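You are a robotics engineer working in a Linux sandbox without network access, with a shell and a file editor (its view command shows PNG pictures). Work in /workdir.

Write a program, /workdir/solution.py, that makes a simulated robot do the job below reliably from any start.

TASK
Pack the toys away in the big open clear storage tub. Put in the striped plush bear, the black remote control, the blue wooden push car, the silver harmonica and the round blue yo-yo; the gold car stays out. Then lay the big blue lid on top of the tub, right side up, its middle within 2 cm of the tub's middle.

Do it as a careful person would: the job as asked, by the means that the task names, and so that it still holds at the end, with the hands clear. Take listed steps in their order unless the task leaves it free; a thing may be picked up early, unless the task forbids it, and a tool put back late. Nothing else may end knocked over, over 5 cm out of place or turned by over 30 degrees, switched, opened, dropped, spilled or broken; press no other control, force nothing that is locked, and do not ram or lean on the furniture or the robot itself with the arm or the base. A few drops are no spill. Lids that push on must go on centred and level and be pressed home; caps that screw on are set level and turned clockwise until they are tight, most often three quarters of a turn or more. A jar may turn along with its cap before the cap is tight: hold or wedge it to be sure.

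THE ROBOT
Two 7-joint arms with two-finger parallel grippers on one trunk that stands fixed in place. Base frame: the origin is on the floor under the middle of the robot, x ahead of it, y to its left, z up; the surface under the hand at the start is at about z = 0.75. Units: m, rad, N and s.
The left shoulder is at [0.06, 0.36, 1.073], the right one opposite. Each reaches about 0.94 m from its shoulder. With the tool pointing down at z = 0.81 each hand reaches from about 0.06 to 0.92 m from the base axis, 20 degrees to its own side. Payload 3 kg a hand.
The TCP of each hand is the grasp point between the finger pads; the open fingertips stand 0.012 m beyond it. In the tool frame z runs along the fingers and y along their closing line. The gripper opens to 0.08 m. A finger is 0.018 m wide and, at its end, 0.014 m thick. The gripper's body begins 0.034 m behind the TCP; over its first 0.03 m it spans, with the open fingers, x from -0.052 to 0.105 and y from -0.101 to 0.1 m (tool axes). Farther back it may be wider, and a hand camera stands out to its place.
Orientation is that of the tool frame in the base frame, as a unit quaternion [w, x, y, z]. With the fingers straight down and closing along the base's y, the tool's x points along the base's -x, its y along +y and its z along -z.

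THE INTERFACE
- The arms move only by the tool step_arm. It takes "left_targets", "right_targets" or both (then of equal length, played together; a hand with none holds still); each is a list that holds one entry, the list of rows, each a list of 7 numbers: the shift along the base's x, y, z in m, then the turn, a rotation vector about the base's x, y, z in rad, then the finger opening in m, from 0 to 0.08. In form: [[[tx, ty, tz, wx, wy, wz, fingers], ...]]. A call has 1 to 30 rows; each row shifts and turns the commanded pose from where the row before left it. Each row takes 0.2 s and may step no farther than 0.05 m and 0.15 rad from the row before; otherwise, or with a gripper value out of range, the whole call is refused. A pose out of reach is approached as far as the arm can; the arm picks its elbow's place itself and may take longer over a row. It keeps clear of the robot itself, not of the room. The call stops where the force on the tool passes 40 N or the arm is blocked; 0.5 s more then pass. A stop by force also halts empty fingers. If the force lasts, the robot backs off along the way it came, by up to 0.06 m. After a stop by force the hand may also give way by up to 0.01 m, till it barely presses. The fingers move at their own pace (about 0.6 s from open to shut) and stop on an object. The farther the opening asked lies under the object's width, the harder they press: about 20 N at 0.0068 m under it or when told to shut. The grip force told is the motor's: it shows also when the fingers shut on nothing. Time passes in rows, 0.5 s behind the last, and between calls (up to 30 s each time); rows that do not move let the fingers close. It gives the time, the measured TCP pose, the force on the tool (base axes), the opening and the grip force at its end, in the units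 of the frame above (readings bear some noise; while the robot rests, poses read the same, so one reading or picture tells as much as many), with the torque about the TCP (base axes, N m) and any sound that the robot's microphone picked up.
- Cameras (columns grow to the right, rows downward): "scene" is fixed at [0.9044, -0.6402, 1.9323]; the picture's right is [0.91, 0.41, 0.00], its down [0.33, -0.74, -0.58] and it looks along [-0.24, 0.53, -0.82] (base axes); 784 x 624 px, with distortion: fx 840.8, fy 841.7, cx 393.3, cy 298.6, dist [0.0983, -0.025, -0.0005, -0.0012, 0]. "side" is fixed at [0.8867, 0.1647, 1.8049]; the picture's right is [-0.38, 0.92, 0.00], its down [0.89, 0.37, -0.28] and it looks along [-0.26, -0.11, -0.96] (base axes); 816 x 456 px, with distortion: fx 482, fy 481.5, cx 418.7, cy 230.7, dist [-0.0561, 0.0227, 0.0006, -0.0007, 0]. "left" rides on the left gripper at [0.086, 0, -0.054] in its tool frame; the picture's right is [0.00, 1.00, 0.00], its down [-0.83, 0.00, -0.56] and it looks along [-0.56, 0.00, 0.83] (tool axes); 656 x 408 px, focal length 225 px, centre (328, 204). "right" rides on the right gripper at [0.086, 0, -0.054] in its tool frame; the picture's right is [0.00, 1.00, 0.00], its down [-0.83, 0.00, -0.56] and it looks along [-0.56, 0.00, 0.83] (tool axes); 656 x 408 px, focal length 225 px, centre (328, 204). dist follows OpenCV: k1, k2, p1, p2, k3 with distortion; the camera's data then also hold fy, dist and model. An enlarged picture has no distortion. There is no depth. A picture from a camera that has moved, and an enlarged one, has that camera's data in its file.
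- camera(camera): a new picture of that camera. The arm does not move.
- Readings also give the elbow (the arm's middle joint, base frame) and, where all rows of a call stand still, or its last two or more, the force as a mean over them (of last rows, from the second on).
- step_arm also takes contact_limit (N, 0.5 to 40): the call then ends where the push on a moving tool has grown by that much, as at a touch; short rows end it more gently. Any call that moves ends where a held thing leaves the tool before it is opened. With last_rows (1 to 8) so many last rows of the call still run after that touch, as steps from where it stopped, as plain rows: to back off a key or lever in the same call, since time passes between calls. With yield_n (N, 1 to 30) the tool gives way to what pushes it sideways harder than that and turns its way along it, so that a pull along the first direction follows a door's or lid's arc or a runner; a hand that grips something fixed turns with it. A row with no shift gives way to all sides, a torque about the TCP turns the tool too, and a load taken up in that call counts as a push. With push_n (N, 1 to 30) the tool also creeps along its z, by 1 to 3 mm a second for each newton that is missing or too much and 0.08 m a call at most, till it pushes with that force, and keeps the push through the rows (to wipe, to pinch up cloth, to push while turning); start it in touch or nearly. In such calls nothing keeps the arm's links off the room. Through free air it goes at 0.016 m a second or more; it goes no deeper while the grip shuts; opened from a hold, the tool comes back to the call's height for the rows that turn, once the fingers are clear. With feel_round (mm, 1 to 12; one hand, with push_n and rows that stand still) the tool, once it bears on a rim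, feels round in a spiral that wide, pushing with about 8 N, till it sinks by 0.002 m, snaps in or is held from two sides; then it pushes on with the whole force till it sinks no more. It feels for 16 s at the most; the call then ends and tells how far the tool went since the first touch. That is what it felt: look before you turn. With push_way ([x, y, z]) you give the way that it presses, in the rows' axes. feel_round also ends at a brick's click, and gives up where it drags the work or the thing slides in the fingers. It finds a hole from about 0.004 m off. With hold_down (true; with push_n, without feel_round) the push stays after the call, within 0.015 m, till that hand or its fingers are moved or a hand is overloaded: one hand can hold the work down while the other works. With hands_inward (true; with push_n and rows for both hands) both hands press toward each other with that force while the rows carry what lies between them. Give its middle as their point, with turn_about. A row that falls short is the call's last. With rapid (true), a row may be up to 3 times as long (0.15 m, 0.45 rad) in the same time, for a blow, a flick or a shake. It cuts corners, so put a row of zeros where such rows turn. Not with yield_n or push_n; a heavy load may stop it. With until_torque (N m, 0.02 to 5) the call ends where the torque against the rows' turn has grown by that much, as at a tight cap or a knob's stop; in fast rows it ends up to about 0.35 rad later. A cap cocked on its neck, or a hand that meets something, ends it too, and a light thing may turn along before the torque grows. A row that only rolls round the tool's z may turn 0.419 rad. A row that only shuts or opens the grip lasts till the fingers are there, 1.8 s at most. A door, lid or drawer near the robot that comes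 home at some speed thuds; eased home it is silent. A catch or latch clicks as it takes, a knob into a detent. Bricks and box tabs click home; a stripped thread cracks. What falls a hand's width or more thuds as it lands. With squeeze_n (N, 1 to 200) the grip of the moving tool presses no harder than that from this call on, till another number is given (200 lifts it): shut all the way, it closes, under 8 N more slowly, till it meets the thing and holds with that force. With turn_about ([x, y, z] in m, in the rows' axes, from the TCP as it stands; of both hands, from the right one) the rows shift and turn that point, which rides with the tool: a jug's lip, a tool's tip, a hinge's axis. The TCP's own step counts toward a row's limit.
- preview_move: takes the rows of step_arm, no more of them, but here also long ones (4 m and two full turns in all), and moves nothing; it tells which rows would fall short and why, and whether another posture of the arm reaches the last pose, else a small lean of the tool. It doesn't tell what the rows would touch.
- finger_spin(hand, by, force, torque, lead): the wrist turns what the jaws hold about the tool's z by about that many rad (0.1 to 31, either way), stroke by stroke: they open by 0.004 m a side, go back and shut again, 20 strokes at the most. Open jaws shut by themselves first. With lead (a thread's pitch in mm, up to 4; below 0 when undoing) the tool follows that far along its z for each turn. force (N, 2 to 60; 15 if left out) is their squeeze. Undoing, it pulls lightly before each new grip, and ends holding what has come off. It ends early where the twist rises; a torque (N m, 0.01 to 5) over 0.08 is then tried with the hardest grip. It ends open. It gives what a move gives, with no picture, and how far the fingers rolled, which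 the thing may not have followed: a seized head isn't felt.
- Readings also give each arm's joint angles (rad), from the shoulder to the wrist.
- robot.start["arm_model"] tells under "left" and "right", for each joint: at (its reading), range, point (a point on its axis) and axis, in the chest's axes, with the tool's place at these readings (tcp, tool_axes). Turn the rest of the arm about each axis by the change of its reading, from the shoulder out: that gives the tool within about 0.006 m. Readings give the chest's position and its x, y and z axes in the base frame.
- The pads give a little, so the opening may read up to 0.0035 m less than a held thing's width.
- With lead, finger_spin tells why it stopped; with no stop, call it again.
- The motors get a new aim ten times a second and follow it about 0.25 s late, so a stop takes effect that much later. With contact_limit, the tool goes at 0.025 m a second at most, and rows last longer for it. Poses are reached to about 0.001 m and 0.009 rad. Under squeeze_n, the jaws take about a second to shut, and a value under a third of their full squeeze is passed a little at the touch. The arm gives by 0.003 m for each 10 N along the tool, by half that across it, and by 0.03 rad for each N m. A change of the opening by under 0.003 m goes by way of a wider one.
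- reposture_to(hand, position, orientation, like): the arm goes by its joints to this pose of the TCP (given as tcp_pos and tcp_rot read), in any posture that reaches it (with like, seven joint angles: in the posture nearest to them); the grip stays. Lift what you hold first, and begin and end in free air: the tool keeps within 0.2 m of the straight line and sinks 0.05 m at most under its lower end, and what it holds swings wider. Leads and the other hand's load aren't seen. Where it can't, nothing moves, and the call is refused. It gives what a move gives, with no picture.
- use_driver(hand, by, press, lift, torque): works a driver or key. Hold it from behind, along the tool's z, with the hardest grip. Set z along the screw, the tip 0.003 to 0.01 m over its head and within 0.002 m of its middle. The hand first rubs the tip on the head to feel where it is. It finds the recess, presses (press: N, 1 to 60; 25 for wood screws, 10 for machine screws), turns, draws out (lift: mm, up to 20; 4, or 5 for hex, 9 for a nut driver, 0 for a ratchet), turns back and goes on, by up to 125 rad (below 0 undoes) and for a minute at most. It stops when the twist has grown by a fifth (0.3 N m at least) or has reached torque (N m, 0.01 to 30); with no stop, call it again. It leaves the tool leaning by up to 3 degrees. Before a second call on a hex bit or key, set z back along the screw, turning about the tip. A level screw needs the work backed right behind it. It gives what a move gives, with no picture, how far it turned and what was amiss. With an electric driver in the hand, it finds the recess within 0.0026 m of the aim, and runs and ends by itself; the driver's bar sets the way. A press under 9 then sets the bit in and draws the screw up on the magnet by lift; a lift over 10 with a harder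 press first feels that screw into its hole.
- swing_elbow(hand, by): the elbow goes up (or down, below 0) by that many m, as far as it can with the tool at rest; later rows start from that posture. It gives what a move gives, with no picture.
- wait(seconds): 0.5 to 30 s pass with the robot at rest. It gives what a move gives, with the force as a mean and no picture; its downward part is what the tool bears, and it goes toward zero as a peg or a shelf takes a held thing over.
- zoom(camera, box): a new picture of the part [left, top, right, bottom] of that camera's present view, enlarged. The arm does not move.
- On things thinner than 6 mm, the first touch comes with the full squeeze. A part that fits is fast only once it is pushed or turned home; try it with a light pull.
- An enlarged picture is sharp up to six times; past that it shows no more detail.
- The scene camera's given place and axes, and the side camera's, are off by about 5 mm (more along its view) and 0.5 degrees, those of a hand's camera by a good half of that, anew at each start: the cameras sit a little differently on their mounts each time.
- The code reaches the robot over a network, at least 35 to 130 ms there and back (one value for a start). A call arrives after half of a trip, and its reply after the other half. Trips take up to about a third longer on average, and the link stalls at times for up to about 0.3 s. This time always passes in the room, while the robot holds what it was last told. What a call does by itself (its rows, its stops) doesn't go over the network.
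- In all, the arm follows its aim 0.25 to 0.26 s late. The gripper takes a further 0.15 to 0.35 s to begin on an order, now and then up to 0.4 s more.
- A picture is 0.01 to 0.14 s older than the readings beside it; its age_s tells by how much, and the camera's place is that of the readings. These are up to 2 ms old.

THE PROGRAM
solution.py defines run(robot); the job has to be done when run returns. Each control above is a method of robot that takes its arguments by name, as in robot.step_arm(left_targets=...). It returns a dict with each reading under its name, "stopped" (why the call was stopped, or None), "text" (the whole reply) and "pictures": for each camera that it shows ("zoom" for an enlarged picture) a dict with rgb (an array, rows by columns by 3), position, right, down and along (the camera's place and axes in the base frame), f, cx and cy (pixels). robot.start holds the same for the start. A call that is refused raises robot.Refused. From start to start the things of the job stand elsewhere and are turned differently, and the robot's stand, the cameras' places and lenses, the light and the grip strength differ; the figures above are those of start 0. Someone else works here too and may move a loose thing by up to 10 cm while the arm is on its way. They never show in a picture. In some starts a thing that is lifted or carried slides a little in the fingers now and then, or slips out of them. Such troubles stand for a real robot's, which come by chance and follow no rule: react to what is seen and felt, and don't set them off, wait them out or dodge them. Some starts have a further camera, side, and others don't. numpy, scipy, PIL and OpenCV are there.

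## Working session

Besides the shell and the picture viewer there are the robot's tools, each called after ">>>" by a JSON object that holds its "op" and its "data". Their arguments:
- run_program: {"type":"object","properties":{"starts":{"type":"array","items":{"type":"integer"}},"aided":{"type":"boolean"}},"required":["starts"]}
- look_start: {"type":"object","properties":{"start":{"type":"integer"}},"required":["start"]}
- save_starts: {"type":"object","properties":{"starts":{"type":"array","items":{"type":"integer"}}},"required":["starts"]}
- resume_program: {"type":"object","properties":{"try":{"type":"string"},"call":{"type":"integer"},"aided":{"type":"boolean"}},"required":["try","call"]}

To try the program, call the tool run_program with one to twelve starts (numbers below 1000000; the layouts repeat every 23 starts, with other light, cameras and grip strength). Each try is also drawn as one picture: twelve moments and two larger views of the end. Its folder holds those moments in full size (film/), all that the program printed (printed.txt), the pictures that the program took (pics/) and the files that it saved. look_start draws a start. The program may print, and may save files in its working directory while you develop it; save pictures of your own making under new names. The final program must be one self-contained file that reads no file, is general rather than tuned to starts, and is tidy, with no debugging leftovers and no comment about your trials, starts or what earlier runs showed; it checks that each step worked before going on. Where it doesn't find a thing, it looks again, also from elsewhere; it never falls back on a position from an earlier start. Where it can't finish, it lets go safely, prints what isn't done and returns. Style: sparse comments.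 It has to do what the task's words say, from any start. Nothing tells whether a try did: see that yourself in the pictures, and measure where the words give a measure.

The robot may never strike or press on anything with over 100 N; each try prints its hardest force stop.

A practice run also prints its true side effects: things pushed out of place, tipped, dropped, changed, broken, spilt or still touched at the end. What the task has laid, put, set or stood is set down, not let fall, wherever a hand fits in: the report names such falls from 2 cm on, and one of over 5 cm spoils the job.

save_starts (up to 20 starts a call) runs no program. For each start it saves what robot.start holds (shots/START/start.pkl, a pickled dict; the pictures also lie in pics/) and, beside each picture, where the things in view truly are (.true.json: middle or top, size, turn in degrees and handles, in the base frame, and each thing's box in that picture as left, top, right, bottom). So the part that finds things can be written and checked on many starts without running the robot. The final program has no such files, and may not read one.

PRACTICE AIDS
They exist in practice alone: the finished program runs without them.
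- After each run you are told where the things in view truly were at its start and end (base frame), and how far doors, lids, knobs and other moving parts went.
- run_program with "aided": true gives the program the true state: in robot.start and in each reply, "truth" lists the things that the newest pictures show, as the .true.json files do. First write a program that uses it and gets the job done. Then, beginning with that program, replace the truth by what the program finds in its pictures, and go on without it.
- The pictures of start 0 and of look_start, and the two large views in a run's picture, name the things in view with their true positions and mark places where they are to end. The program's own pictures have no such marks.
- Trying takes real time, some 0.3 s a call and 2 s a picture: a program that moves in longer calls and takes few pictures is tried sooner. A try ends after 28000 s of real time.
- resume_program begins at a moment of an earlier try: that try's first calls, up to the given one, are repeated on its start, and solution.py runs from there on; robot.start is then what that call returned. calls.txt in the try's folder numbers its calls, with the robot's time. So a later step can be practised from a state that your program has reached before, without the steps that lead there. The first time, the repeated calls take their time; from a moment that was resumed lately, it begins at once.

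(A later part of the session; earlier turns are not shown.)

```bash
cd /workdir && cat src/g_job.py; cat dev/truthpose.py dev/aid2.py; cat dev/brief.sh; cat dev/e20.py
```

```text
# ---------------------------------------------------------------- the job

class Job:
    def __init__(self, robot):
        self.arms = Arms(robot)
        self.world = World(robot, self.arms)
        self.grasp = None
        self.tried = []
        self.tries, self.draws, self.repacks = Counter(), Counter(), Counter()
        self.unsighted = set()

    def undone(self):
        """The toys that are not in the tub below its rim, and the lid unless it lies level and centred on top."""
        world = self.world
        done = [toy for toy, thing in world.packed().items() if thing.top < TABLE + TUB_HEIGHT - 0.004 or self.repacks[toy] > 1]
        lid = world.things.get(LID)
        if lid and gap(lid.pose, world.tub) < 0.011 and abs(lid.pose[2, 3] - TABLE - LID_SEAT) < 0.014 and lid.tilt < 6 * DEG:
            done.append(LID)
        return [item for item in (*TOYS, LID) if item not in done]

    def work(self):
        """Pack the toys in their order, leaving one for later only if it resists, then lay the lid on."""
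        trouble = "it does not come right"
        for _ in range(70):
            try:
                self.world.refresh()
                undone = self.undone()
                if not undone:
                    return
                item = min(undone, key=lambda item: (item is LID, self.tries[item] // 6))
                self.tries[item] += 1
                if self.tries[item] > (20 if item is LID else 11):
                    break
                self.cover() if item is LID else self.pack(item)
            except Halt as halt:
                trouble = str(halt)
                self.recover()
        raise GiveUp(trouble)

    def recover(self):
        """Set down what is still held where it was taken from, and lift the hand."""
        if not self.grasp:
            return
        arms, side, home = self.arms, self.grasp.side, self.grasp.tool
        with suppress(Halt):
            arms.park(OTHER[side])
            if arms.holds(side) and gap(arms.aim[side], home) > 0.012:
                arms.go(side, *arms.route(side, shift(z=0.06) @ home), stride=0.02)
        if arms.holds(side):
            arms.feel(side, at_height(arms.aim[side], home[2, 3]))
        self.let_go(self.grasp.opening)

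    def let_go(self, opening):
        arms, side, self.grasp = self.arms, self.grasp.side, None
        arms.set_fingers(side, opening)
        here = arms.aim[side]
        arms.follow({side: [at_height(here, max(here[2, 3] + 0.03, TABLE + 0.15))]}, 0.015)

    def take(self, item, grasp):
        """Lower the hand round the thing, watching that it stays put, and grip it. Gives the grasp as made."""
        arms, world, side = self.arms, self.world, grasp.side
        self.tried.append(grasp.tool)
        for confirmed in (False, True):
            arms.reach(side, shift(z=0.1) @ grasp.tool)
            thing, seen = world.things[item], world.recheck(item, side)
            if seen.score < SEEN or gap(seen.pose, thing.pose) > 0.015:
                world.lose(item, thing.middle)
                raise Halt(f"the {item.name} is not where it was")
            world.things[item] = seen
            if drift(thing, seen) > 0.02:
                raise Halt(f"the {item.name} lies otherwise")
            grasp = self.grasp = replace(grasp, tool=seen.pose @ np.linalg.inv(thing.pose) @ grasp.tool)
            arms.opening[side] = grasp.opening
            arms.go(side, shift(z=0.06) @ grasp.tool)
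            if arms.feel(side, grasp.tool, 3.5) > grasp.grip.leeway:
                world.lose(item, seen.middle)
                raise Halt(f"the fingers do not get round the {item.name}")
            if confirmed:
                break
            late = world.recheck(item, side)
            if late.score > 0.35 and drift(seen, late) < 0.014:
                break
            self.let_go(grasp.opening)
        arms.set_fingers(side, 0.0, 10 if grasp.grip.risk else 200)
        world.lose(item, seen.middle)
        if not -(0.05 if item.soft else 0.009) < arms.width(side) - grasp.grip.width < 0.007:
            raise Halt(f"the {item.name} is not gripped")
        return grasp

    def pack(self, toy):
        world = self.world
        thing = world.things[toy]
        self.repacks[toy] += toy in world.packed()
        others = world.obstacles(toy)
        options = grasps(toy, thing, others, self.tried)
        plan = plan_stow(toy, thing, options, Packer(world.tub, world.packed(toy)))
        draw = None
        if not plan or self.draws[toy] < 2 and (plan[0].cost > 3 or plan[1].cost > 0.045 or plan[1].fall > 0.018):
            draw = plan_draw(thing, options, others, world.tub)
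        if draw and (not plan or np.linalg.norm(draw[1]) > 0.015):
            grasp = self.take(toy, draw[0])
            if thing.shape.round and grasp.grip.x > 0.008:
                self.deepen(toy, grasp)
            self.draw(toy, grasp, *draw[1:])
        elif plan:
            self.stow(toy, thing.shape, self.take(toy, plan[0]), plan[1])
        else:
            world.lose(toy, thing.middle)
            raise Halt(f"there is no way to grip the {toy.name}")

    def carry(self, item, *waypoints, stride, escort=None):
        """Move what is held, noting where it is in case it slips. The escort is a route for the other hand."""
        side = self.grasp.side
        try:
            self.arms.go_both({side: waypoints, OTHER[side]: escort} if escort else {side: waypoints}, stride)
        finally:
            self.world.lose(item, (self.arms.pose(side) @ self.grasp.held)[:3, 3])

    def deepen(self, toy, grasp):
        """A round thing pinched short of its middle squirts out when lifted, so slide it in and grip it again."""
        arms, side = self.arms, grasp.side
        short = (grasp.tool - grasp.tool @ grasp.held)[:2, 3]
        self.carry(toy, shift(*0.75 * short) @ grasp.tool, stride=0.006)
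        arms.set_fingers(side, grasp.opening)
        arms.go(side, grasp.tool, stride=0.006)
        arms.set_fingers(side, 0.0, 20)
        if not arms.holds(side):
            raise Halt(f"the {toy.name} is not gripped")

    def draw(self, toy, grasp, move, lift):
        """Shift the toy to where it can be gripped better."""
        goal = shift(*move) @ grasp.tool
        self.carry(toy, shift(z=lift) @ grasp.tool, at_height(goal, grasp.tool[2, 3] + lift), stride=0.012)
        self.arms.feel(grasp.side, shift(z=-0.002) @ goal)
        self.let_go(grasp.opening)
        self.draws[toy] += 1

    def doubt_tub(self, item):
        """What is held can hide the tub, so put it down for a proper look, but only once."""
        if item not in self.unsighted:
            self.unsighted.add(item)
            raise Halt("the tub is not where it was")

    def stow(self, toy, shape, grasp, stow):
        arms, world, side = self.arms, self.world, grasp.side
        high = TABLE + 0.14 + grasp.grip.z
        self.carry(toy, at_height(grasp.tool, high), at_height(stow.tool, high), stride=0.03)
        for margin in (0.0, 0.004, 0.008):
            held = Sighting(shape, arms.pose(side) @ grasp.held)
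            if not world.track_tub([world.shoot(side)], [held]):
                self.doubt_tub(toy)
            stow = Packer(world.tub, world.packed(), margin).best(toy, shape, grasp)
            if not stow:
                break
            self.carry(toy, at_height(stow.tool, high - 0.01), stride=0.02)
            left = arms.feel(side, shift(z=-0.001) @ stow.tool)
            if not arms.holds(side):
                raise Halt(f"the {toy.name} slipped")
            if left < 0.009 + 2 * margin:
                self.let_go(release_opening(toy, grasp.grip))
                world.put(toy, Sighting(shape, stow.rest))
                return
            self.carry(toy, at_height(arms.aim[side], high), stride=0.02)
        raise Halt(f"there is no room for the {toy.name}")

    def cover(self):
        arms, world = self.arms, self.world
        lying = world.things[LID].pose
        grasp, seat = plan_lid(lying, world.tub, world.obstacles(LID), self.tried)
        side, other = grasp.side, OTHER[grasp.side]
        arms.park(other)
        arms.unwind(other)
        grasp = self.take(LID, grasp)
        held = sagging(grasp.held)
        level = on_table(*lying[:2, 3], yaw_of(lying)) @ np.linalg.inv(held)
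        over = shift(z=0.045) @ world.tub @ seat @ np.linalg.inv(held)
        x, y = world.tub[:2, 3] + (-0.03, 0.29 * SIDES[other])
        watch = looking_from(x, y, 0.33, SIDES[side] * 80 * DEG, 52 * DEG)
        self.carry(LID, at_height(grasp.tool, TRAVEL), at_height(level, TRAVEL), over, stride=0.02, escort=[watch])
        # The other hand's camera shows how the lid really hangs.
        for above in (0.03, 0.018, -0.003):
            view, tool = world.shoot(other), arms.pose(side)
            lid = fit_held_lid(view, tool, held)
            if lid.score < SEEN:
                raise Halt("the lid is not in the hand")
            if above < 0.03:
                world.track_tub([view], [lid])
            elif not world.find_tub([view], [lid]):
                self.doubt_tub(LID)
            held = np.linalg.inv(tool) @ lid.pose
            goal = shift(z=above) @ world.tub @ seat @ np.linalg.inv(held)
            if above > 0:
                self.carry(LID, goal, stride=0.009)
        if arms.feel(side, goal, 3) > 0.018:
            raise Halt("the lid does not go down on the tub")
        self.let_go(0.03)
        world.put(LID, Sighting(LID_SHAPE, world.tub @ seat))
        world.track_tub([world.shoot(other)])


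def run(robot):
    job = Job(robot)
    try:
        job.work()
    except (GiveUp, robot.Refused) as trouble:
        job.recover()
        print(f"Stopped, because {trouble}. Not in place:", ", ".join(item.name for item in job.undone()))
    for side in SIDES:
        with suppress(Halt):
            job.arms.park(side)


NAMES = {BEAR: 'striped plush bear', REMOTE: 'black remote control', CAR: 'blue wooden push car', HARMONICA: 'harmonica', YOYO: 'yo-yo'}
def true_pose(t):
    c = np.array(t['centre'])
    if 'corners' in t:
        C = np.array(t['corners']); ant = C[np.argmax(np.linalg.norm(C - c, axis=1))] - c
        yaw = np.arctan2(ant[1], ant[0]) - np.arctan2(np.sqrt(max(0, 0.039**2 - (ant[2] + 0.001)**2)), 0.076) + np.pi
        return on_table(c[0], c[1], yaw, c[2] - 0.78)
    h = {'blue wooden push car': 0.0353}.get(t['name'], t['size'][2] / 2)
    return on_table(c[0], c[1], t['yaw'] * DEG, c[2] - h - TABLE)


import pickle, time, traceback
np.set_printoptions(precision=3, suppress=True, linewidth=200)
NAMES[LID] = 'blue tub lid'
def fmt(x):
    if isinstance(x, (float, np.floating)): return '%.3f' % x
    if isinstance(x, tuple): return '(' + ' '.join(map(fmt, x)) + ')'
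    return str(x)
LOG = []
def log(*a): LOG.append('[%d/%d] ' % (Spy.n, len(SHOTS)) + ' '.join(map(fmt, a)))
TRUTH, SHOTS = {}, []
WATCH = [*NAMES.values(), 'clear storage tub', 'gold toy car']
class Spy:
    n = 0
    def __init__(s, r): s.r = r; s.start = r.start; s.Refused = r.Refused; s.note(r.start)
    def note(s, o):
        for t in o.get('truth') or ():
            old = TRUTH.get(t['name'])
            if old and t['name'] in WATCH and 'left_width' in o:
                d = np.subtract(t['centre'], old['centre'])
                if np.linalg.norm(d) > 0.004 and (o['left_gripper_force'] < 3 and o['right_gripper_force'] < 3 or t['name'] in WATCH[-2:]): log('   t %.0f %s moved' % (o['clock'], t['name']), d, 'tilt', t.get('tilt'))
            TRUTH[t['name']] = t
        if o.get('stopped') and 'as much as was asked' not in o['stopped']: log('   STOP', o['stopped'][:160])
        return o
    def __getattr__(s, k):
        def f(**a):
            Spy.n += 1
            try: o = s.note(getattr(s.r, k)(**a))
            except s.Refused as e: log('   REFUSED', k, str(e)[:200]); raise
            if k == 'reposture_to': log('   reposture', a['hand'], np.array(a['like']), np.array(o[a['hand'] + '_joint angles']))
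            return o
        return f
def terr(item, th):
    t = TRUTH.get(NAMES[item])
    if not t: return ''
    h = {BEAR: 0.03, CAR: 0.0353}.get(item, th.shape.height / 2) if th.shape is item.shapes[0] else th.shape.height / 2
    e = (apply(th.pose, [0, 0, h]) - t['centre']) * 1000
    dy = wrap(yaw_of(th.pose) - yaw_of(true_pose(t)), th.shape.period * DEG or 1e-6) / DEG
    return '%s%s e%s y%.0f t%.0f/%s s%.2f' % (item.name.split()[-1][:4], item.shapes.index(th.shape) or '', e.round().astype(int), dy, th.tilt / DEG, t.get('tilt'), th.score)
def tuberr(w):
    t = TRUTH.get('clear storage tub')
    return t and 'tub e%s y%.0f' % (((w.tub[:2, 3] - t['centre'][:2]) * 1000).round().astype(int), wrap(yaw_of(w.tub) / DEG - t['yaw'], 90))
def hook(cls, name, after=None, before=None):
    f = getattr(cls, name) if cls else globals()[name]
    def g(*a, **k):
        before and before(*a, **k)
        r = f(*a, **k)
        after and after(r, *a, **k)
        return r
    setattr(cls, name, g) if cls else globals().__setitem__(name, g)
def shot(v, w, side):
    tag = '/'.join(f.name for f in traceback.extract_stack()[-7:-2] if f.name != 'g')
    p = dict(rgb=cv2.imencode('.png', v.rgb)[1], f=v.f, cx=v.centre[0] + .5, cy=v.centre[1] + .5, position=v.given[:3, 3], right=v.given[:3, 0], down=v.given[:3, 1], along=v.given[:3, 2])
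    SHOTS.append(dict(tag=tag, side=side, pic=p, truth=dict(TRUTH), mounts=w.mounts, tub=w.tub, things={i.name: (i.shapes.index(t.shape), t.pose) for i, t in w.things.items()}, lost={i.name: p for i, p in w.lost.items()}, last={k: x for k, x in w.arms.reading.items() if k not in ('pictures', 'truth', 'text')}))
hook(World, 'shoot', shot)
hook(World, 'survey', lambda r, w: log('survey', tuberr(w), *[terr(i, t) for i, t in w.things.items()]))
hook(World, 'inspect', lambda r, w: log('inspect', tuberr(w), *[terr(i, t) for i, t in w.things.items() if w.in_tub(t.middle)]))
hook(World, 'find', lambda r, w, i, v: len(v) < 4 and log('find', terr(i, w.things[i]) if r else 'FAILED'))
hook(World, 'recheck', lambda r, w, i, s: log('  recheck', terr(i, r), 'drift', drift(w.things[i], r)))
hook(World, 'track_tub', lambda r, w, v, h=(): (h or not r) and log('  track', r, tuberr(w)))
hook(Job, 'take', lambda r, j, i, g: log('  width', j.arms.width(g.side)), lambda j, i, g: log('TAKE', i.name, g.side, 'cost', g.cost, 'grip', (g.grip.x, g.grip.angle, g.grip.risk), 'lean', (lean_and_yaw(g.side, g.tool)[0][:2] / DEG).round()))
hook(Job, 'draw', None, lambda j, t, g, m, l: log('  DRAW', m, l))
hook(Job, 'stow', None, lambda j, t, sh, g, s: log('  stow fall', s.fall, 'cost', s.cost, 'rest', s.rest[2, 3] - TABLE))
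hook(Arms, 'feel', lambda r, *a: r > 0.003 and log('  feel left', r))
hook(Halt, '__init__', lambda r, h, m: log('HALT', m[:100]))
hook(None, 'fit_held_lid', lambda r, *a: log('  held', terr(LID, r)))
_run = run
def run(robot):
    t = time.process_time()
    try: _run(Spy(robot))
    finally:
        pickle.dump(SHOTS, open('shots.pkl', 'wb')); log('cpu', time.process_time() - t)
        open('log.txt', 'w').write('\n'.join(LOG) + '\n')
#!/bin/bash
# brief.sh RUN : notable events of each try
for d in /workdir/runs/$1_start*; do echo "== ${d##*_} $(cat $d/printed.txt 2>/dev/null | tr -d '\n' | cut -c1-200)"
python - $d <<'P'
import sys,re
for l in open(sys.argv[1]+'/log.txt'):
    l=re.sub(' +',' ',l.strip()); show=False
    if re.search('HALT|FAILED|REFUSED|DRAW|track False',l): show=True
    if 'STOP' in l and 'left the tool' not in l: show=True
    m=re.search(r'moved \[(.*)\]',l)
    if m:
        d=[abs(float(x)) for x in m[1].split()]; show=max(d)>.02 or 'gold' in l or ('tub moved' in l and max(d)>.007)
    m=re.search(r'feel left (\S+)',l)
    if m: show=float(m[1])>.0075
    m=re.search(r'TAKE.*cost (\S+)',l)
    if m: show=float(m[1])>7
    if 'survey' in l and not re.match(r'\[2[0-5]/12',l): show=True
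    if show: print('  ',re.sub(r'stopped in row (\d+) \(\w+ hand\): ',r'row \1 ',l)[:110])
P
done


_undone = Job.undone
Job.undone = lambda j: [i for i in _undone(j) if i is LID]
_carry = Job.carry
DROPPED = []
def carry(j, item, *waypoints, stride, escort=None):
    if escort and not DROPPED:
        f = FRACS[int(abs(j.arms.robot.start['right_tcp_pos'][0]) * 1e4 + abs(j.arms.robot.start['left_tcp_pos'][1]) * 1e4) % len(FRACS)]
        DROPPED.append(f); log('TESTDROP', f)
        side = j.grasp.side
        if f == 0:
            j.arms.go(side, shift(z=0.08) @ j.grasp.tool, stride=0.02)
        else:
            a, b = waypoints[1], waypoints[2]
            mid = shift(*(f * (b[:3, 3] - a[:3, 3]))) @ a
            mid[:3, :3] = turn(*f * rotvec(b @ np.linalg.inv(a)))[:3, :3] @ a[:3, :3]
            j.arms.go(side, waypoints[0], a, mid, stride=0.02)
        j.world.lose(item, (j.arms.pose(side) @ j.grasp.held)[:3, 3])
        j.arms.set_fingers(side, 0.04)
        raise Halt('test drop')
    return _carry(j, item, *waypoints, stride=stride, escort=escort)
Job.carry = carry
hook(Job, 'take', lambda r, j, i, g: log('  tcp z', j.arms.pose(g.side)[2, 3], 'goal', g.tool[2, 3]))
```

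```bash
cd /workdir && cat src/d_see.py | cut -c1-220
```

```text
# ---------------------------------------------------------------- cameras

LENS = np.array([0.086, 0.0, -0.054])
LENS_TILT = 34.2 * DEG

# Name, weight, mean and spread of log(R/G), log(B/G) and log brightness against the lit table.
SHADES = (("wood", 6, (0.32, -1.15, -0.3), (0.045, 0.2, 0.45)),
          ("wood", 2, (0.28, -0.75, -0.3), (0.04, 0.15, 0.4)),
          ("sheen", 0.5, (0.22, -0.46, -0.1), (0.035, 0.08, 0.35)),
          ("grey", 1.5, (-0.07, 0.03, 0.3), (0.05, 0.055, 0.35)),
          ("azure", 1, (-0.98, 0.44, -0.25), (0.24, 0.055, 0.4)),
          ("azure", 0.6, (-1.25, 0.57, -1.0), (0.3, 0.06, 0.45)),
          ("blue", 1, (-0.4, 0.49, -0.5), (0.12, 0.09, 0.45)),
          ("tan", 1, (0.11, -0.25, 0.1), (0.04, 0.06, 0.42)),
          ("black", 1, (-0.08, 0.08, -1.4), (0.1, 0.11, 0.42)),
          ("dull", 0.5, (0.15, -0.18, -1.0), (0.09, 0.12, 0.45)),
          ("brown", 1, (0.32, -0.26, -0.55), (0.06, 0.07, 0.42)),
          ("orange", 0.3, (0.88, -0.35, -0.6), (0.16, 0.15, 0.6)),
          ("olive", 1, (0.0, -0.47, 0.1), (0.04, 0.1, 0.55)))

# How well each shade speaks for the colour of a part.
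PAINTS = {"wood": {"wood": 1, "sheen": 1},
          "azure": {"azure": 1, "blue": 0.8},
          "blue": {"blue": 1, "azure": 0.2, "black": 0.3},
          "tan": {"tan": 1, "dull": 0.7, "sheen": 0.4, "brown": 0.4},
          "black": {"black": 1, "dull": 0.5, "grey": 0.42, "orange": 0.3},
          "black flank": {"black": 1, "dull": 0.85, "brown": 0.8, "orange": 0.5, "sheen": 0.45, "wood": 0.3},
          "orange": {"orange": 1, "brown": 0.4, "dull": 0.3, "black": 0.3, "wood": 0.3},
          "steel": {"grey": 1, "dull": 0.85, "tan": 0.6, "brown": 0.65, "black": 0.55, "sheen": 0.2},
          "steel flank": {"grey": 0.9, "dull": 0.9, "tan": 0.6, "brown": 0.85, "black": 0.7, "sheen": 0.45, "wood": 0.3},
          "fur": {"brown": 1, "tan": 0.9, "dull": 0.7, "grey": 0.2, "sheen": 0.2},
          "white": {"grey": 1, "tan": 0.5, "olive": 0.3, "dull": 0.3},
          "wool": {"olive": 1, "orange": 0.7, "dull": 0.5, "tan": 0.3}}


def looking_from(x, y, height, heading, slant):
    """The tool pose that puts its camera at this place, slanted from the vertical toward the heading."""
    attitude = turn(z=heading) @ turn(y=LENS_TILT - slant) @ DOWN
    return shift(x, y, TABLE + height) @ attitude @ shift(*-LENS)


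def blur(image, sigma):
    return cv2.GaussianBlur(image.astype(np.float32), (0, 0), sigma)


def fill_hull(canvas, pixels, value):
    hull = cv2.convexHull(np.rint(np.clip(pixels, -4000, 4000) * 16).astype(np.int32))
    cv2.fillConvexPoly(canvas, hull, value, cv2.LINE_8, 4)


class View:
    """A picture from a hand's camera; mount is how that camera sits off its given place."""

    def __init__(self, side, picture, opening, mount):
        self.side, self.rgb, self.opening, self.f = side, picture["rgb"], opening, picture["f"]
        self.centre = np.array([picture["cx"], picture["cy"]]) - 0.5
        self.given = shift(*picture["position"])
        self.given[:3, :3] = np.column_stack([picture[axis] for axis in ("right", "down", "along")])
        self.remount(mount)

    def remount(self, mount):
        self.pose = self.given @ mount
        self.inverse, self.grounds = np.linalg.inv(self.pose), {}
        tool = self.given @ np.linalg.inv(shift(*LENS) @ turn(y=-LENS_TILT) @ turn(z=np.pi / 2))
        self.clear = np.ones(self.rgb.shape[:2], np.float32)
        self.clear[368:] = 0
        for s in (-1, 1):
            slices = [box_skin((0, s * (self.opening + inner + outer) / 2, z), (0.011, (outer - inner) / 2 + 0.001, 0), 1)
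                      for z, inner, outer in FINGER + ((-0.04, 0.008, 0.028),)]
            for pair in zip(slices, slices[1:]):
                fill_hull(self.clear, self.project(apply(tool, np.vstack(pair))), 0)

    def depth(self, points):
        return np.maximum(points @ self.inverse[2, :3] + self.inverse[2, 3], 0.005)

    def project(self, points, inverse=None):
        local = apply(self.inverse if inverse is None else inverse, points)
        return self.f * local[..., :2] / np.maximum(local[..., 2:], 0.005) + self.centre

    def ground(self, height):
        """Where each pixel's ray comes down to this height over the table."""
        if height not in self.grounds:
            columns, rows = np.meshgrid(*((np.arange(n) - c) / self.f for n, c in zip(self.clear.shape[::-1], self.centre)))
            rays = np.dstack([columns, rows, np.ones_like(rows)]) @ self.pose[:3, :3].T
            reach = (self.pose[2, 3] - TABLE - height) / np.maximum(-rays[..., 2:], 0.05)
            self.grounds[height] = (self.pose[:2, 3] + reach * rays[..., :2]).astype(np.float32)
        return self.grounds[height]

    @cached_property
    def paleness(self):
        return np.log(blur(self.rgb.min(2), 0.6) + 25)

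    @cached_property
    def paints(self):
        """For each colour, how likely each pixel is to show it."""
        red, green, blue = cv2.split(np.log(blur(self.rgb, 0.8) + 4))
        table = (blue - green < -0.7) & (np.abs(red - green - 0.37) < 0.25)
        warmth, light = 0.0, 4.3
        if table.mean() > 0.03:
            warmth, light = float(np.median((red - green)[table])) - 0.32, float(np.percentile(green[table], 85))
        features = red - green - warmth, blue - green + 0.7 * warmth, green - (light + 4.3) / 2
        odds = {"other": 1.0}
        for name, weight, means, spreads in SHADES:
            off = sum(np.square((feature - mean) / spread) for feature, mean, spread in zip(features, means, spreads))
            odds[name] = odds.get(name, 0) + weight / float(np.prod(spreads)) / np.square(np.square(np.square(1 + off / 13)))
        total = sum(odds.values())
        return {colour: sum(share * odds[name] for name, share in shades.items()) / total
                for colour, shades in PAINTS.items()}


def sample(image, pixels):
    return cv2.remap(image, np.clip(pixels, -9, 9999).astype(np.float32), None, cv2.INTER_LINEAR)


@dataclass
class Surround:
    """What may hide a thing or be taken for it."""
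    things: tuple = ()
    clutter: Relief = None

    def mask(self, view, target=None):
        """The pixels free of the fingers, the tub, the clutter and the things nearer than the target point."""
        clear = view.clear.copy()
        eye = view.pose[:3, 3]
        for thing in self.things:
            points = apply(thing.pose, thing.shape.hull)
            points = points[view.depth(points) > 0.01]
            nearer = target is None or np.linalg.norm(thing.middle - eye) < np.linalg.norm(target - eye)
            if len(points) > 2 and (nearer or thing.shape in (TUB, LID_SHAPE)):
                fill_hull(clear, view.project(points), 0)
        for height in (0.001, 0.025) if self.clutter else ():
            clear[self.clutter.at(view.ground(height)) > height] = 0
        return clear


# ---------------------------------------------------------------- finding the tub

STEP = 0.004
PLAN = np.stack(np.meshgrid(np.arange(0.14, 1.1, STEP), np.arange(-0.8, 0.8, STEP), indexing="ij"), -1)
TUB_RINGS = np.array([squircle(half, z, 72) for half, z in ((0.1202, 0.1075), (0.0951, 0.0013), (0.0636, 0.0023))])


def from_above(view, height):
    """For each cell of the plan, at this height, its pixel in the view."""
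    return view.project(np.dstack([PLAN, np.full(PLAN.shape[:2], TABLE + height)]))


def steepness(view):
    eye = view.pose[:3, 3]
    return 1 / (1 + np.square(PLAN - eye[:2]).sum(2) / (eye[2] - TABLE) ** 2).astype(np.float32)


def stamp(outlines, yaw, reach, filled):
    """Outlines drawn at the plan's scale, as a filter kernel."""
    half = int(reach / STEP) + 1
    kernel = np.zeros((2 * half + 1,) * 2, np.uint8)
    for outline in outlines:
        cells = apply(turn(z=yaw), outline)[:, 1::-1] / STEP + half
        if filled:
            fill_hull(kernel, cells, 255)
        else:
            cv2.polylines(kernel, [np.rint(cells * 16).astype(np.int32)], True, 255, 1, cv2.LINE_AA, 4)
    return kernel.astype(np.float32) / 255


def spread(image, kernel):
    return cv2.filter2D(image, -1, kernel, borderType=cv2.BORDER_CONSTANT)


def peaks(votes, yaws, count, apart):
    """The poses on the table with the most votes, not too near each other."""
    best, which = votes.max(0), votes.argmax(0)
    for _ in range(count):
        i, j = np.unravel_index(best.argmax(), best.shape)
        if best[i, j] > 0:
            yield on_table(*PLAN[i, j], yaws[which[i, j]])
        cv2.circle(best, (int(j), int(i)), int(apart / STEP), 0, -1)


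def guess_tub(views):
    """Places where pale lines match the tub's rim and the rings on its floor."""
    yaws = np.arange(0, 90, 9) * DEG
    votes = 0
    for ring in TUB_RINGS:
        total = seen = 0
        for view in views:
            pixels = from_above(view, ring[0, 2])
            lines = np.minimum(cv2.morphologyEx(sample(view.paleness, pixels), cv2.MORPH_TOPHAT, disc(2)) / 0.15, 1)
            clear = cv2.erode(sample(view.clear, pixels), disc(4))
            total += (lines - blur(lines, 3)) * clear
            seen += clear
        layer = blur(total / (seen + 0.5), 0.6)
        votes += np.array([spread(layer, stamp([ring], yaw, 0.15, False)) for yaw in yaws])
    return peaks(votes, yaws, 3, 0.02)


def ring_marks(view, clear, tub, reach):
    """Points of the tub's rings, where a pale line was found near each, and the lines' normals.

    Last comes, for each visible point, whether a line was found and whether it is on the rim.
    """
    pixels = view.project(apply(tub, TUB_RINGS))
    normals = (np.roll(pixels, 1, 1) - np.roll(pixels, -1, 1)).reshape(-1, 2)[:, ::-1] * (1, -1)
    normals /= np.linalg.norm(normals, axis=1, keepdims=True) + 1e-9
    points, pixels = TUB_RINGS.reshape(-1, 3), pixels.reshape(-1, 2)
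    across = np.arange(-0.02, 0.0201, 0.0005)
    stride = normals * (view.f / view.depth(apply(tub, points)))[:, None]
    lines = pixels[:, None] + across[:, None] * stride[:, None]
    ridge = -gaussian_filter1d(sample(view.paleness, lines).astype(float), 4, order=2, truncate=6) * 16
    best = np.where(np.abs(across) <= reach, ridge * (1 - 0.5 * (across / reach) ** 2), -1).argmax(1)
    before, peak, after = (ridge[np.arange(len(best)), best + k] for k in (-1, 0, 1))
    visible = sample(clear, lines)[:, np.abs(across) < reach + 0.005].min(1) > 0.99
    found = visible & (peak > 0.02) & (np.abs(across[best]) < reach - 0.0006) & (2 * peak > before + after)
    offset = across[best] + 0.0005 * np.clip((after - before) / (2 * (2 * peak - before - after) + 1e-9), -2, 2)
    return points[found], (pixels + offset[:, None] * stride)[found], normals[found], np.c_[found, points[:, 2] > 0.1][visible]


def fit_tub(views, tub, hiders=(), calibrate=False):
    """Refine the tub's pose, and with calibrate the cameras' mounts; also gives the share of lines found."""
    masks = [Surround(hiders).mask(view) for view in views]
    slack = np.array([0.01, 0.01, 0.1] + ([0.003] * 3 + [0.3 * DEG] * 3) * len(SIDES) * calibrate)
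    state = np.zeros(len(slack))

    def poses(state):
        change = state * slack
        mounts = {side: shift(*off[:3]) @ turn(*off[3:]) for side, off in zip(SIDES, change[3:].reshape(-1, 6))}
        return shift(*change[:2]) @ tub @ turn(z=change[2]), mounts

    def errors(state):
        pose, mounts = poses(state)
        misses = [0.3 * state] * 4
        for view, (points, pixels, normals, _) in zip(views, marks):
            inverse = np.linalg.inv(view.given @ mounts[view.side]) if calibrate else None
            misses.append(((view.project(apply(pose, points), inverse) - pixels) * normals).sum(1))
        return np.concatenate(misses)

    for reach in (0.01, 0.007, 0.004, 0.003):
        marks = [ring_marks(view, mask, poses(state)[0], reach) for view, mask in zip(views, masks)]
        state = least_squares(errors, state, loss="cauchy", f_scale=200 * reach).x
        for view in views if calibrate else ():
            view.remount(poses(state)[1][view.side])
    found, rim = np.vstack([mark[3] for mark in marks]).T
    return *poses(state), max(found[rim].sum() / (rim.sum() + 4), found.sum() / (len(found) + 8))


# ---------------------------------------------------------------- finding toys and lid

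def back_to_front(shape, eye):
    main = shape.parts[0]

    def nearness(part):
        if part is main or part.colour in GLOSSY.values():
            return (0 if part is main else -2), 0
        gaps = np.r_[part.low - main.high, main.low - part.high]
        facing = np.r_[eye - main.high, main.low - eye][gaps.argmax()]
        return np.sign(facing), -np.linalg.norm((part.low + part.high) / 2 - eye)

    return sorted(shape.parts, key=nearness)


class Patch:
    """The part of a view round a thing, on which its shape is drawn and compared."""

    def __init__(self, view, thing, surround):
        self.view = view
        pixels = view.project(apply(thing.pose, thing.shape.hull))
        size = np.array(view.clear.shape[::-1])
        low, high = np.clip(pixels.min(0), 0, size), np.clip(pixels.max(0), 0, size)
        margin = min(70, 4 + 0.03 * view.f / view.depth(thing.middle))
        self.corner, end = (np.clip(edge, 0, size).astype(int) for edge in (low - margin, high + margin))
        self.box = np.s_[self.corner[1]:end[1], self.corner[0]:end[0]]
        detail = 400 if thing.shape is LID_SHAPE else 140
        self.size = np.ceil((end - self.corner) * min(1, detail / np.sqrt(np.prod(end - self.corner)))).astype(int)
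        self.scale = self.size / (end - self.corner)
        mask = surround.mask(view, thing.middle)
        rim = np.vstack([apply(shift(*step) @ thing.pose, thing.shape.hull) for step in product((-0.006, 0.006), repeat=2)])
        self.whole = sample(mask, view.project(rim)[None]).mean()
        self.clear = self.cut(mask)
        self.colours = sorted({part.colour for part in thing.shape.parts})
        self.maps = [self.cut(view.paints[colour]) for colour in self.colours]
        # The small orange key tells the remote's ends apart, so it counts more.
        self.evidence = [(6 * share - 2.4 if colour == "orange" else 2 * share - 1) * self.clear
                         for colour, share in zip(self.colours, self.maps)]
        self.area = self.clear[self.draw(thing.shape.parts, thing.pose) > 0].sum() * (view.depth(thing.middle) > 0.03)

    def cut(self, image):
        return cv2.resize(image[self.box], self.size.tolist(), interpolation=cv2.INTER_AREA)

    def draw(self, parts, pose):
        canvas = np.zeros(self.clear.shape, np.uint8)
        inverse = self.view.inverse @ pose
        for part in parts:
            pixels = (self.view.project(part.hull, inverse) - self.corner + 0.5) * self.scale - 0.5
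            pixels -= 0.45 * np.sign(pixels - pixels.mean(0))
            fill_hull(canvas, pixels, 1 + self.colours.index(part.colour))
        return canvas

    def order(self, thing):
        return back_to_front(thing.shape, apply(np.linalg.inv(thing.pose), self.view.pose[:3, 3]))

    def support(self, parts, pose):
        canvas = self.draw(parts, pose)
        return sum(float(evidence[canvas == k].sum()) for k, evidence in enumerate(self.evidence, 1))

    def tally(self, thing):
        """Matching and visible pixels within the thing's outline, then the same for a band round it."""
        canvas = self.draw(self.order(thing), thing.pose)
        width = max(2, 0.1 * np.sqrt(np.count_nonzero(canvas)))
        band = (cv2.dilate(canvas, disc(width + 1)) > 0) & (cv2.dilate(canvas, disc(1)) == 0)
        inside = sum((share * self.clear)[canvas == k].sum() for k, share in enumerate(self.maps, 1))
        shown = np.bincount(canvas.ravel(), minlength=len(self.maps) + 1)[1:] + 1
        outside = np.average(self.maps, 0, shown) * self.clear
        return np.array([inside, self.clear[canvas > 0].sum(), outside[band].sum(), self.clear[band].sum()])


def climb(score, free, steps):
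    state = np.zeros(len(free))
    best = score(state)
    for step in steps:
        for _ in range(8):
            start = state
            for move in np.eye(len(free))[free] * step:
                for trial in (state + move, state - move):
                    if (value := score(trial)) > best:
                        state, best = trial, value
                        break
            if state is start:
                break
            if (value := score(2 * state - start)) > best:
                state, best = 2 * state - start, value
    return state, best


STEPS = (0.006, 0.003, 0.0015, 0.0007)
FLAT = (0.1, 0.1, 0, 0, 0, 0.1)
LOOSE = (0.03, 0.03, 0.02, 0.012, 0.012, 0.03)


class Matcher:
    """Fits shapes to the views round one place."""

    def __init__(self, views, thing, surround=Surround()):
        patches = sorted((Patch(view, thing, surround) for view in views), key=lambda patch: -patch.area * patch.whole)
        self.patches = [patch for patch in patches[:3] if patch.area > 60]
        self.area = sum(patch.area for patch in self.patches) + 100
        self.whole = max((patch.whole for patch in self.patches if patch.area > self.area / 6), default=0)

    def fit(self, thing, slack, frame=None, steps=STEPS):
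        """Slack is how freely it shifts along and turns about the frame's axes; turns count 0.05 m to the radian."""
        frame = shift(*thing.middle) @ turn(z=yaw_of(thing.pose)) if frame is None else frame
        local, slack = np.linalg.inv(frame) @ thing.pose, np.array(slack)
        lever = 0.15 if thing.shape is LID_SHAPE else 0.05
        orders = [patch.order(thing) for patch in self.patches]

        def pose_at(state):
            return frame @ shift(*state[:3]) @ turn(*state[3:] / lever) @ local

        def score(state):
            pose = pose_at(state)
            support = sum(patch.support(parts, pose) for patch, parts in zip(self.patches, orders))
            return support / self.area - 0.02 * np.sum(np.square(state / (slack + 1e-9)))

        state, best = climb(score, slack > 0, steps)
        return Sighting(thing.shape, pose_at(state), best)

    def fit_any(self, item, thing):
        """The best fit over all ways in which the thing may lie level there."""
        level = shift(*thing.middle[:2], thing.bottom) @ turn(z=yaw_of(thing.pose))
        fits = []
        for shape in item.shapes:
            for angle in range(0, shape.period or 1, 60 if thing.shape.round else 180):
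                fit = self.fit(Sighting(shape, level @ turn(z=angle * DEG)), FLAT, steps=STEPS[:3])
                fits.append((fit.score + 0.03 * np.isclose(shape.height, item.shapes[0].height), fit))
        return self.fit(max(fits, key=lambda fit: fit[0])[1], FLAT, steps=STEPS[2:])

    def scored(self, thing):
        """The score is near 1 where the thing's colours fill its outline and end there."""
        inside, area, outside, band = sum((patch.tally(thing) for patch in self.patches), np.array([0, 30, 0, 30]))
        return replace(thing, score=inside / area - outside / band)


def guess_thing(views, shape, surround, allowed, rest):
    """Places where the colours, seen from above, match the shape's outline."""
    height = rest + 0.6 * shape.height
    colours = {part.colour for part in shape.parts} - {*KEYS, *GLOSSY.values()}
    layers, seen = dict.fromkeys(colours, 0), 0.05
    for view in views:
        pixels = from_above(view, height)
        weight = sample(surround.mask(view, view.pose[:3, 3]), pixels) * steepness(view)
        seen = seen + weight
        for colour in colours:
            layers[colour] = layers[colour] + sample(view.paints[colour], pixels) * weight
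    reach = np.linalg.norm(shape.hull[:, :2], axis=1).max() + 0.02
    yaws = np.arange(0, shape.period or 1, 15) * DEG
    votes = []
    for yaw in yaws:
        whole = stamp([shape.hull], yaw, reach, True)
        ring = cv2.dilate(whole, disc(4)) - cv2.dilate(whole, disc(2))
        kernels = {colour: stamp([part.hull for part in shape.parts if part.colour == colour], yaw, reach, True)
                   for colour in colours}
        votes.append(sum(spread(layers[colour] / seen, kernel / kernel.sum() - ring / ring.sum()) * np.sqrt(kernel.sum())
                         for colour, kernel in kernels.items()))
    return [Sighting(shape, shift(z=rest) @ pose) for pose in peaks(np.array(votes) * allowed, yaws, 4, 0.03)]


def find_thing(views, item, surround, allowed, rests):
    """The best match for a thing that lies about level at one of these heights."""
    found = []
    for shape, rest in product(item.shapes, rests):
        for guess in guess_thing(views, shape, surround, allowed, rest):
            matcher = Matcher(views, guess, surround)
            fit = matcher.scored(matcher.fit(guess, FLAT, steps=STEPS[:3]))
            found.append((fit.score * min(1, matcher.whole + 0.15) + 0.1 * (shape is item.shapes[0]), fit))
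    if not found:
        return None
    best = max(found, key=lambda fit: fit[0])[1]
    matcher = Matcher(views, best, surround)
    best = matcher.fit_any(item, best)
    loose = best
    for _ in range(3):
        loose = matcher.fit(loose, LOOSE)
    if loose.score > best.score + 0.06 and loose.middle[2] > TABLE + rests[0] + loose.shape.middle[2] + 0.005:
        best = loose
    return replace(best, score=matcher.scored(best).score * min(1, matcher.whole + 0.25))


def lid_outline(view, clear):
    """The directions in a picture in which the lid's edge is in plain view, and how far out it lies in each."""
    blob = cv2.morphologyEx((view.paints["azure"] * clear > 0.5).astype(np.uint8), cv2.MORPH_OPEN, disc(2))
    contours = cv2.findContours(blob, cv2.RETR_EXTERNAL, cv2.CHAIN_APPROX_SIMPLE)[0]
    edge = max(contours, key=cv2.contourArea, default=np.zeros((1, 1, 2), int))[:, 0]
    ways = squircle(1, 0, 120, 2)[:, :2]
    tips = edge[(edge @ ways.T).argmax(0)]
    plain = cv2.erode(clear, disc(4), borderValue=0)[tips[:, 1], tips[:, 0]] > 0.5
    return ways[plain], (tips * ways).sum(1)[plain]


def fit_lid(views, lid, hiders):
    """The lid's pose at any tilt, from its outline in several views."""
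    views = [patch.view for patch in Matcher(views, lid).patches]
    outlines = [lid_outline(view, Surround(hiders).mask(view)) for view in views]

    def pose_at(state):
        return shift(*lid.pose[:3, 3] + 0.1 * state[:3]) @ turn(*state[3:5]) @ turn(z=state[5])

    def errors(state):
        points = apply(pose_at(state), LID_SHAPE.skin)
        return np.hstack([state[:5]] + [(view.project(points) @ ways.T).max(0) - reach
                                        for view, (ways, reach) in zip(views, outlines)])

    starts = [(0, 0, 0, *tilt, yaw) for tilt in product((-0.3, 0.3), repeat=2) for yaw in (0, np.pi / 4)]
    fits = [least_squares(errors, start, loss="soft_l1", max_nfev=40) for start in starts]
    lid = Sighting(LID_SHAPE, pose_at(least_squares(errors, min(fits, key=lambda fit: fit.cost).x, loss="cauchy").x))
    return Matcher(views, lid).scored(lid)


def fit_held_lid(view, tool, held):
    """The lid hangs from the fingers, so it can only pivot about them and slip a little."""
    lid = Sighting(LID_SHAPE, tool @ held)
    for _ in range(2):
        matcher = Matcher([view], lid)
        lid = matcher.fit(lid, (0.01, 0.001, 0.003, 0.1, 0.03, 0.02), tool @ shift(z=0.008))
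    return matcher.scored(lid)


def novelty(view, earlier, move):
    """Where a view differs from an earlier one from about the same place, with the scene moved so since."""
    ground = np.dstack([view.ground(0.03), np.full(view.clear.shape, TABLE + 0.03)])
    now, then = (np.log(blur(each.rgb, 1) + 15) for each in (view, earlier))
    then = sample(then, earlier.project(apply(np.linalg.inv(move), ground)))
    then += np.median(now - then)
    change = np.maximum(now - cv2.dilate(then, disc(1)), cv2.erode(then, disc(1)) - now).max(2)
    return cv2.morphologyEx(np.clip(change / 0.12, 0, 1), cv2.MORPH_CLOSE, disc(3))


def map_clutter(views, things=None):
    """The wall and what lies before the table; given the known things, also all else that covers it."""
    seen = bare = np.zeros(PLAN.shape[:2], bool)
    votes = np.zeros((2, *seen.shape))
    for view in views:
        mask = Surround(things or ()).mask(view)
        for vote, height in zip(votes, (0.025, 0)):
            pixels = from_above(view, height)
            clear, wood = cv2.erode(sample(mask, pixels), disc(2)) > 0.99, sample(view.paints["wood"], pixels)
            vote += clear * (0.6 - wood) * steepness(view) ** 2
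        seen, bare = seen | clear, bare | clear & (wood > 0.88)
    # Glossy flanks mirror the wood, so the steeper views can outvote a slanting one.
    bare &= votes.min(0) <= 0
    z = np.zeros(seen.shape)
    if things:
        _, labels, sizes, _ = cv2.connectedComponentsWithStats((seen & ~bare).astype(np.uint8), connectivity=4)
        covered = (labels > 0) & (sizes[labels, cv2.CC_STAT_AREA] > 40)
        covered = cv2.dilate(cv2.morphologyEx(covered.astype(np.uint8), cv2.MORPH_CLOSE, disc(3)), disc(1))
        # The broader a thing is, the higher it is taken to be.
        z = covered * np.minimum(0.07, 0.02 + 1.5 * STEP * cv2.distanceTransform(covered, cv2.DIST_L2, 3))
    table = PLAN[(cv2.morphologyEx(bare.astype(np.uint8), cv2.MORPH_OPEN, disc(3)) > 0) & (np.abs(PLAN[..., 1]) < 0.5), 0]
    z[PLAN[..., 0] < table.min(initial=0.3)] = 0.002
    z[PLAN[..., 0] > table.max(initial=0.9)] = 0.4
    to_plan = np.c_[np.eye(2) * CELL, (CORNER - PLAN[0, 0])[::-1]] / STEP
    flags = cv2.INTER_NEAREST | cv2.WARP_INVERSE_MAP
    return Relief(cv2.warpAffine(z.astype(np.float32), to_plan, GRID.shape[1::-1], flags=flags, borderMode=cv2.BORDER_REPLICATE))
```

```bash
cd /workdir && ls runs | tail -15; ls runs/057_start346 runs/057_start348; cat runs/057_start348/calls.txt | cut -c1-260 | grep -n -i -E "stop|force" | head -20; cat dev/sheet.py; cat dev/tcp.py
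```

```text
056_start341
056_start87
056_start9
057_start346
057_start347
057_start348
057_start349
057_start350
057_start351
057_start352
057_start353
057_start354
057_start355
057_start356
057_start357
runs/057_start346:
calls.txt
film
film.png
pics
printed.txt
solution.py

runs/057_start348:
calls.txt
film
film.png
pics
printed.txt
solution.py
import sys,glob,os
from PIL import Image, ImageDraw
run,a,b=sys.argv[1],int(sys.argv[2]),int(sys.argv[3])
cols=int(sys.argv[4]) if len(sys.argv)>4 else 5
fs=[f for f in sorted(glob.glob(f'/workdir/runs/{run}/pics/*.png')) if a<=int(os.path.basename(f)[:3])<=b]
w=min(656,1600//cols); h=int(w*408/656)
S=Image.new('RGB',(cols*w,(len(fs)+cols-1)//cols*h))
for i,f in enumerate(fs):
    im=Image.open(f).convert('RGB').resize((w,h)); ImageDraw.Draw(im).text((4,4),os.path.basename(f),fill=(255,255,0)); S.paste(im,((i%cols)*w,(i//cols)*h))
S.save('/tmp/sheet.png'); print(len(fs))
import json,numpy as np,sys,glob
sys.path.insert(0,'/workdir/dev')
import sol as S
np.set_printoptions(precision=3,suppress=True)
def tool_of(f):
    j=json.load(open(f))
    r,d,a,p=[np.array(j[k]) for k in ('right','down','along','position')]
    t=S.LENS_TILT
    y=r; z=a*np.cos(t)-d*np.sin(t); x=np.cross(y,z)
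    T=np.eye(4); T[:3,:3]=np.c_[x,y,z]; T[:3,3]=p-T[:3,:3]@S.LENS
    return T
if __name__=='__main__':
  for n in sys.argv[2:]:
    f=glob.glob(f'/workdir/runs/{sys.argv[1]}/pics/{int(n):03d}_*.json')[0]; T=tool_of(f)
    print(f[-14:],T[:3,3],'z',T[:3,2],'y',T[:3,1],'tilt',np.degrees(np.arccos(-T[2,2]/np.linalg.norm(T[:3,2]))).round(0))
```

```bash
cd /workdir && wc -l runs/057_start348/calls.txt; cat runs/057_start348/calls.txt | cut -c1-200 | awk '{printf "%s | ", $0} END{print ""}' | cut -c1-9000; ls runs/057_start348/pics | grep png | tr '\n' ' '
```

```text
220 runs/057_start348/calls.txt
1 2.8 s step_arm | 2 2.9 s camera | 3 2.9 s camera | 4 7.1 s step_arm | 5 7.2 s camera | 6 7.2 s camera | 7 10.8 s step_arm | 8 10.9 s camera | 9 11.0 s camera | 10 14.0 s step_arm | 11 14.0 s camera | 12 14.1 s camera | 13 17.4 s step_arm | 14 20.6 s step_arm | 15 20.6 s camera | 16 22.8 s step_arm | 17 22.9 s camera | 18 26.4 s step_arm | 19 32.0 s step_arm | 20 32.1 s camera | 21 34.5 s step_arm | 22 34.5 s camera | 23 52.5 s step_arm | 24 56.4 s step_arm | 25 56.5 s camera | 26 58.9 s step_arm | 27 58.9 s camera | 28 63.8 s step_arm | 29 70.3 s step_arm | 30 70.4 s camera | 31 71.4 s step_arm | 32 76.2 s step_arm | 33 76.3 s camera | 34 79.1 s step_arm | 35 85.8 s step_arm | 36 86.6 s step_arm | 37 86.6 s camera | 38 87.5 s step_arm | 39 94.0 s step_arm | 40 95.8 s step_arm | 41 96.9 s wait | 42 98.5 s step_arm | 43 101.4 s step_arm | 44 108.0 s step_arm | 45 110.4 s step_arm | 46 114.3 s step_arm | 47 114.4 s camera | 48 116.6 s step_arm | 49 116.7 s camera | 50 123.3 s step_arm | 51 123.4 s camera | 52 124.5 s step_arm | 53 129.1 s step_arm | 54 129.1 s camera | 55 131.1 s step_arm | 56 137.6 s step_arm | 57 138.4 s step_arm | 58 138.5 s camera | 59 139.3 s step_arm | 60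 145.9 s step_arm | 61 147.5 s step_arm | 62 148.5 s wait | 63 149.7 s step_arm | 64 152.9 s step_arm | 65 157.0 s step_arm | 66 157.1 s camera | 67 159.3 s step_arm | 68 159.3 s camera | 69 169.2 s step_arm | 70 169.3 s camera | 71 170.6 s step_arm | 72 175.4 s step_arm | 73 175.5 s camera | 74 177.2 s step_arm | 75 183.4 s step_arm | 76 183.4 s camera | 77 184.3 s step_arm | 78 190.8 s step_arm | 79 192.8 s step_arm | 80 193.9 s wait | 81 195.0 s step_arm | 82 198.0 s step_arm | 83 201.6 s step_arm | 84 201.7 s camera | 85 204.0 s step_arm | 86 204.1 s camera | 87 208.3 s step_arm | 88 209.1 s step_arm | 89 210.7 s reposture_to | 90 217.1 s step_arm | 91 217.1 s camera | 92 218.2 s step_arm | 93 222.7 s step_arm | 94 222.8 s camera | 95 224.7 s step_arm | 96 227.5 s step_arm | 97 228.6 s step_arm | 98 229.6 s step_arm | 99 232.9 s step_arm | 100 236.9 s step_arm | 101 237.0 s camera | 102 239.2 s step_arm | 103 239.2 s camera | 104 244.3 s step_arm | 105 248.5 s step_arm | 106 248.5 s camera | 107 250.9 s step_arm | 108 251.0 s camera | 109 255.3 s step_arm | 110 261.5 s step_arm | 111 261.5 s camera | 112 263.1 s step_arm | 113 267.6 s step_arm | 114 267.7 s camera | 115 268.9 s step_arm | 116 275.1 s step_arm | 117 275.2 s camera | 118 276.0 s step_arm | 119 282.2 s step_arm | 120 283.2 s wait | 121 284.7 s step_arm | 122 287.7 s step_arm | 123 294.1 s step_arm | 124 298.0 s step_arm | 125 298.1 s camera | 126 300.3 s step_arm | 127 300.3 s camera | 128 308.4 s step_arm | 129 311.8 s step_arm | 130 311.8 s camera | 131 314.3 s step_arm | 132 318.9 s step_arm | 133 318.9 s camera | 134 320.7 s step_arm | 135 326.5 s step_arm | 136 329.6 s step_arm | 137 330.8 s step_arm | 138 334.2 s step_arm | 139 340.7 s step_arm | 140 342.1 s step_arm | 141 342.9 s step_arm | 142 344.5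 s reposture_to | 143 349.1 s step_arm | 144 349.2 s camera | 145 351.6 s step_arm | 146 351.8 s camera | 147 357.2 s step_arm | 148 361.1 s step_arm | 149 361.2 s camera | 150 363.4 s step_arm | 151 363.5 s camera | 152 374.0 s step_arm | 153 380.2 s step_arm | 154 380.2 s camera | 155 381.3 s step_arm | 156 385.9 s step_arm | 157 385.9 s camera | 158 387.7 s step_arm | 159 393.8 s step_arm | 160 393.8 s camera | 161 394.8 s step_arm | 162 401.4 s step_arm | 163 403.0 s step_arm | 164 404.1 s wait | 165 405.2 s step_arm | 166 408.4 s step_arm | 167 414.4 s step_arm | 168 418.4 s step_arm | 169 418.4 s camera | 170 420.6 s step_arm | 171 420.6 s camera | 172 426.9 s step_arm | 173 427.0 s camera | 174 428.0 s step_arm | 175 432.8 s step_arm | 176 432.9 s camera | 177 433.9 s step_arm | 178 435.0 s wait | 179 436.1 s wait | 180 437.9 s step_arm | 181 439.1 s step_arm | 182 442.4 s step_arm | 183 444.6 s step_arm | 184 446.3 s reposture_to | 185 451.9 s step_arm | 186 455.6 s step_arm | 187 455.7 s camera | 188 457.9 s step_arm | 189 457.9 s camera | 190 463.0 s step_arm | 191 463.8 s step_arm | 192 465.6 s reposture_to | 193 469.5 s step_arm | 194 469.6 s camera | 195 471.8 s step_arm | 196 471.8 s camera | 197 475.9 s step_arm | 198 480.9 s step_arm | 199 480.9 s camera | 200 482.4 s step_arm | 201 487.0 s step_arm | 202 487.0 s camera | 203 488.2 s step_arm | 204 494.8 s step_arm | 205 499.0 s step_arm | 206 499.1 s camera | 207 500.1 s step_arm | 208 500.2 s camera | 209 501.2 s step_arm | 210 501.3 s camera | 211 503.8 s step_arm | 212 505.0 s step_arm | 213 507.2 s step_arm | 214 507.2 s camera | 215 513.1 s step_arm | 216 517.2 s step_arm | 217 517.3 s camera | 218 519.5 s step_arm | 219 519.5 s camera | 220 523.4 s step_arm | 
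000_left.png 000_right.png 000_scene.png 000_side.png 002_left.png 003_right.png 006_left.png 007_right.png 009_left.png 010_right.png 013_left.png 014_right.png 018_left.png 020_left.png 025_right.png 027_right.png 031_left.png 034_left.png 038_right.png 042_right.png 047_right.png 061_left.png 063_left.png 066_left.png 069_left.png 075_left.png 085_left.png 087_left.png 090_left.png 093_left.png 097_left.png 106_left.png 108_left.png 115_right.png 118_right.png 126_right.png 128_right.png 132_left.png 134_left.png 138_right.png 141_right.png 144_right.png 154_left.png 156_left.png 160_left.png 163_left.png 176_right.png 178_right.png 181_left.png 183_left.png 187_right.png 190_right.png 194_right.png 204_left.png 206_left.png 208_left.png 211_left.png 223_right.png 225_right.png 231_left.png 233_left.png 236_right.png 239_right.png 244_left.png 246_left.png 248_left.png 252_left.png 255_left.png 257_left.png 
```

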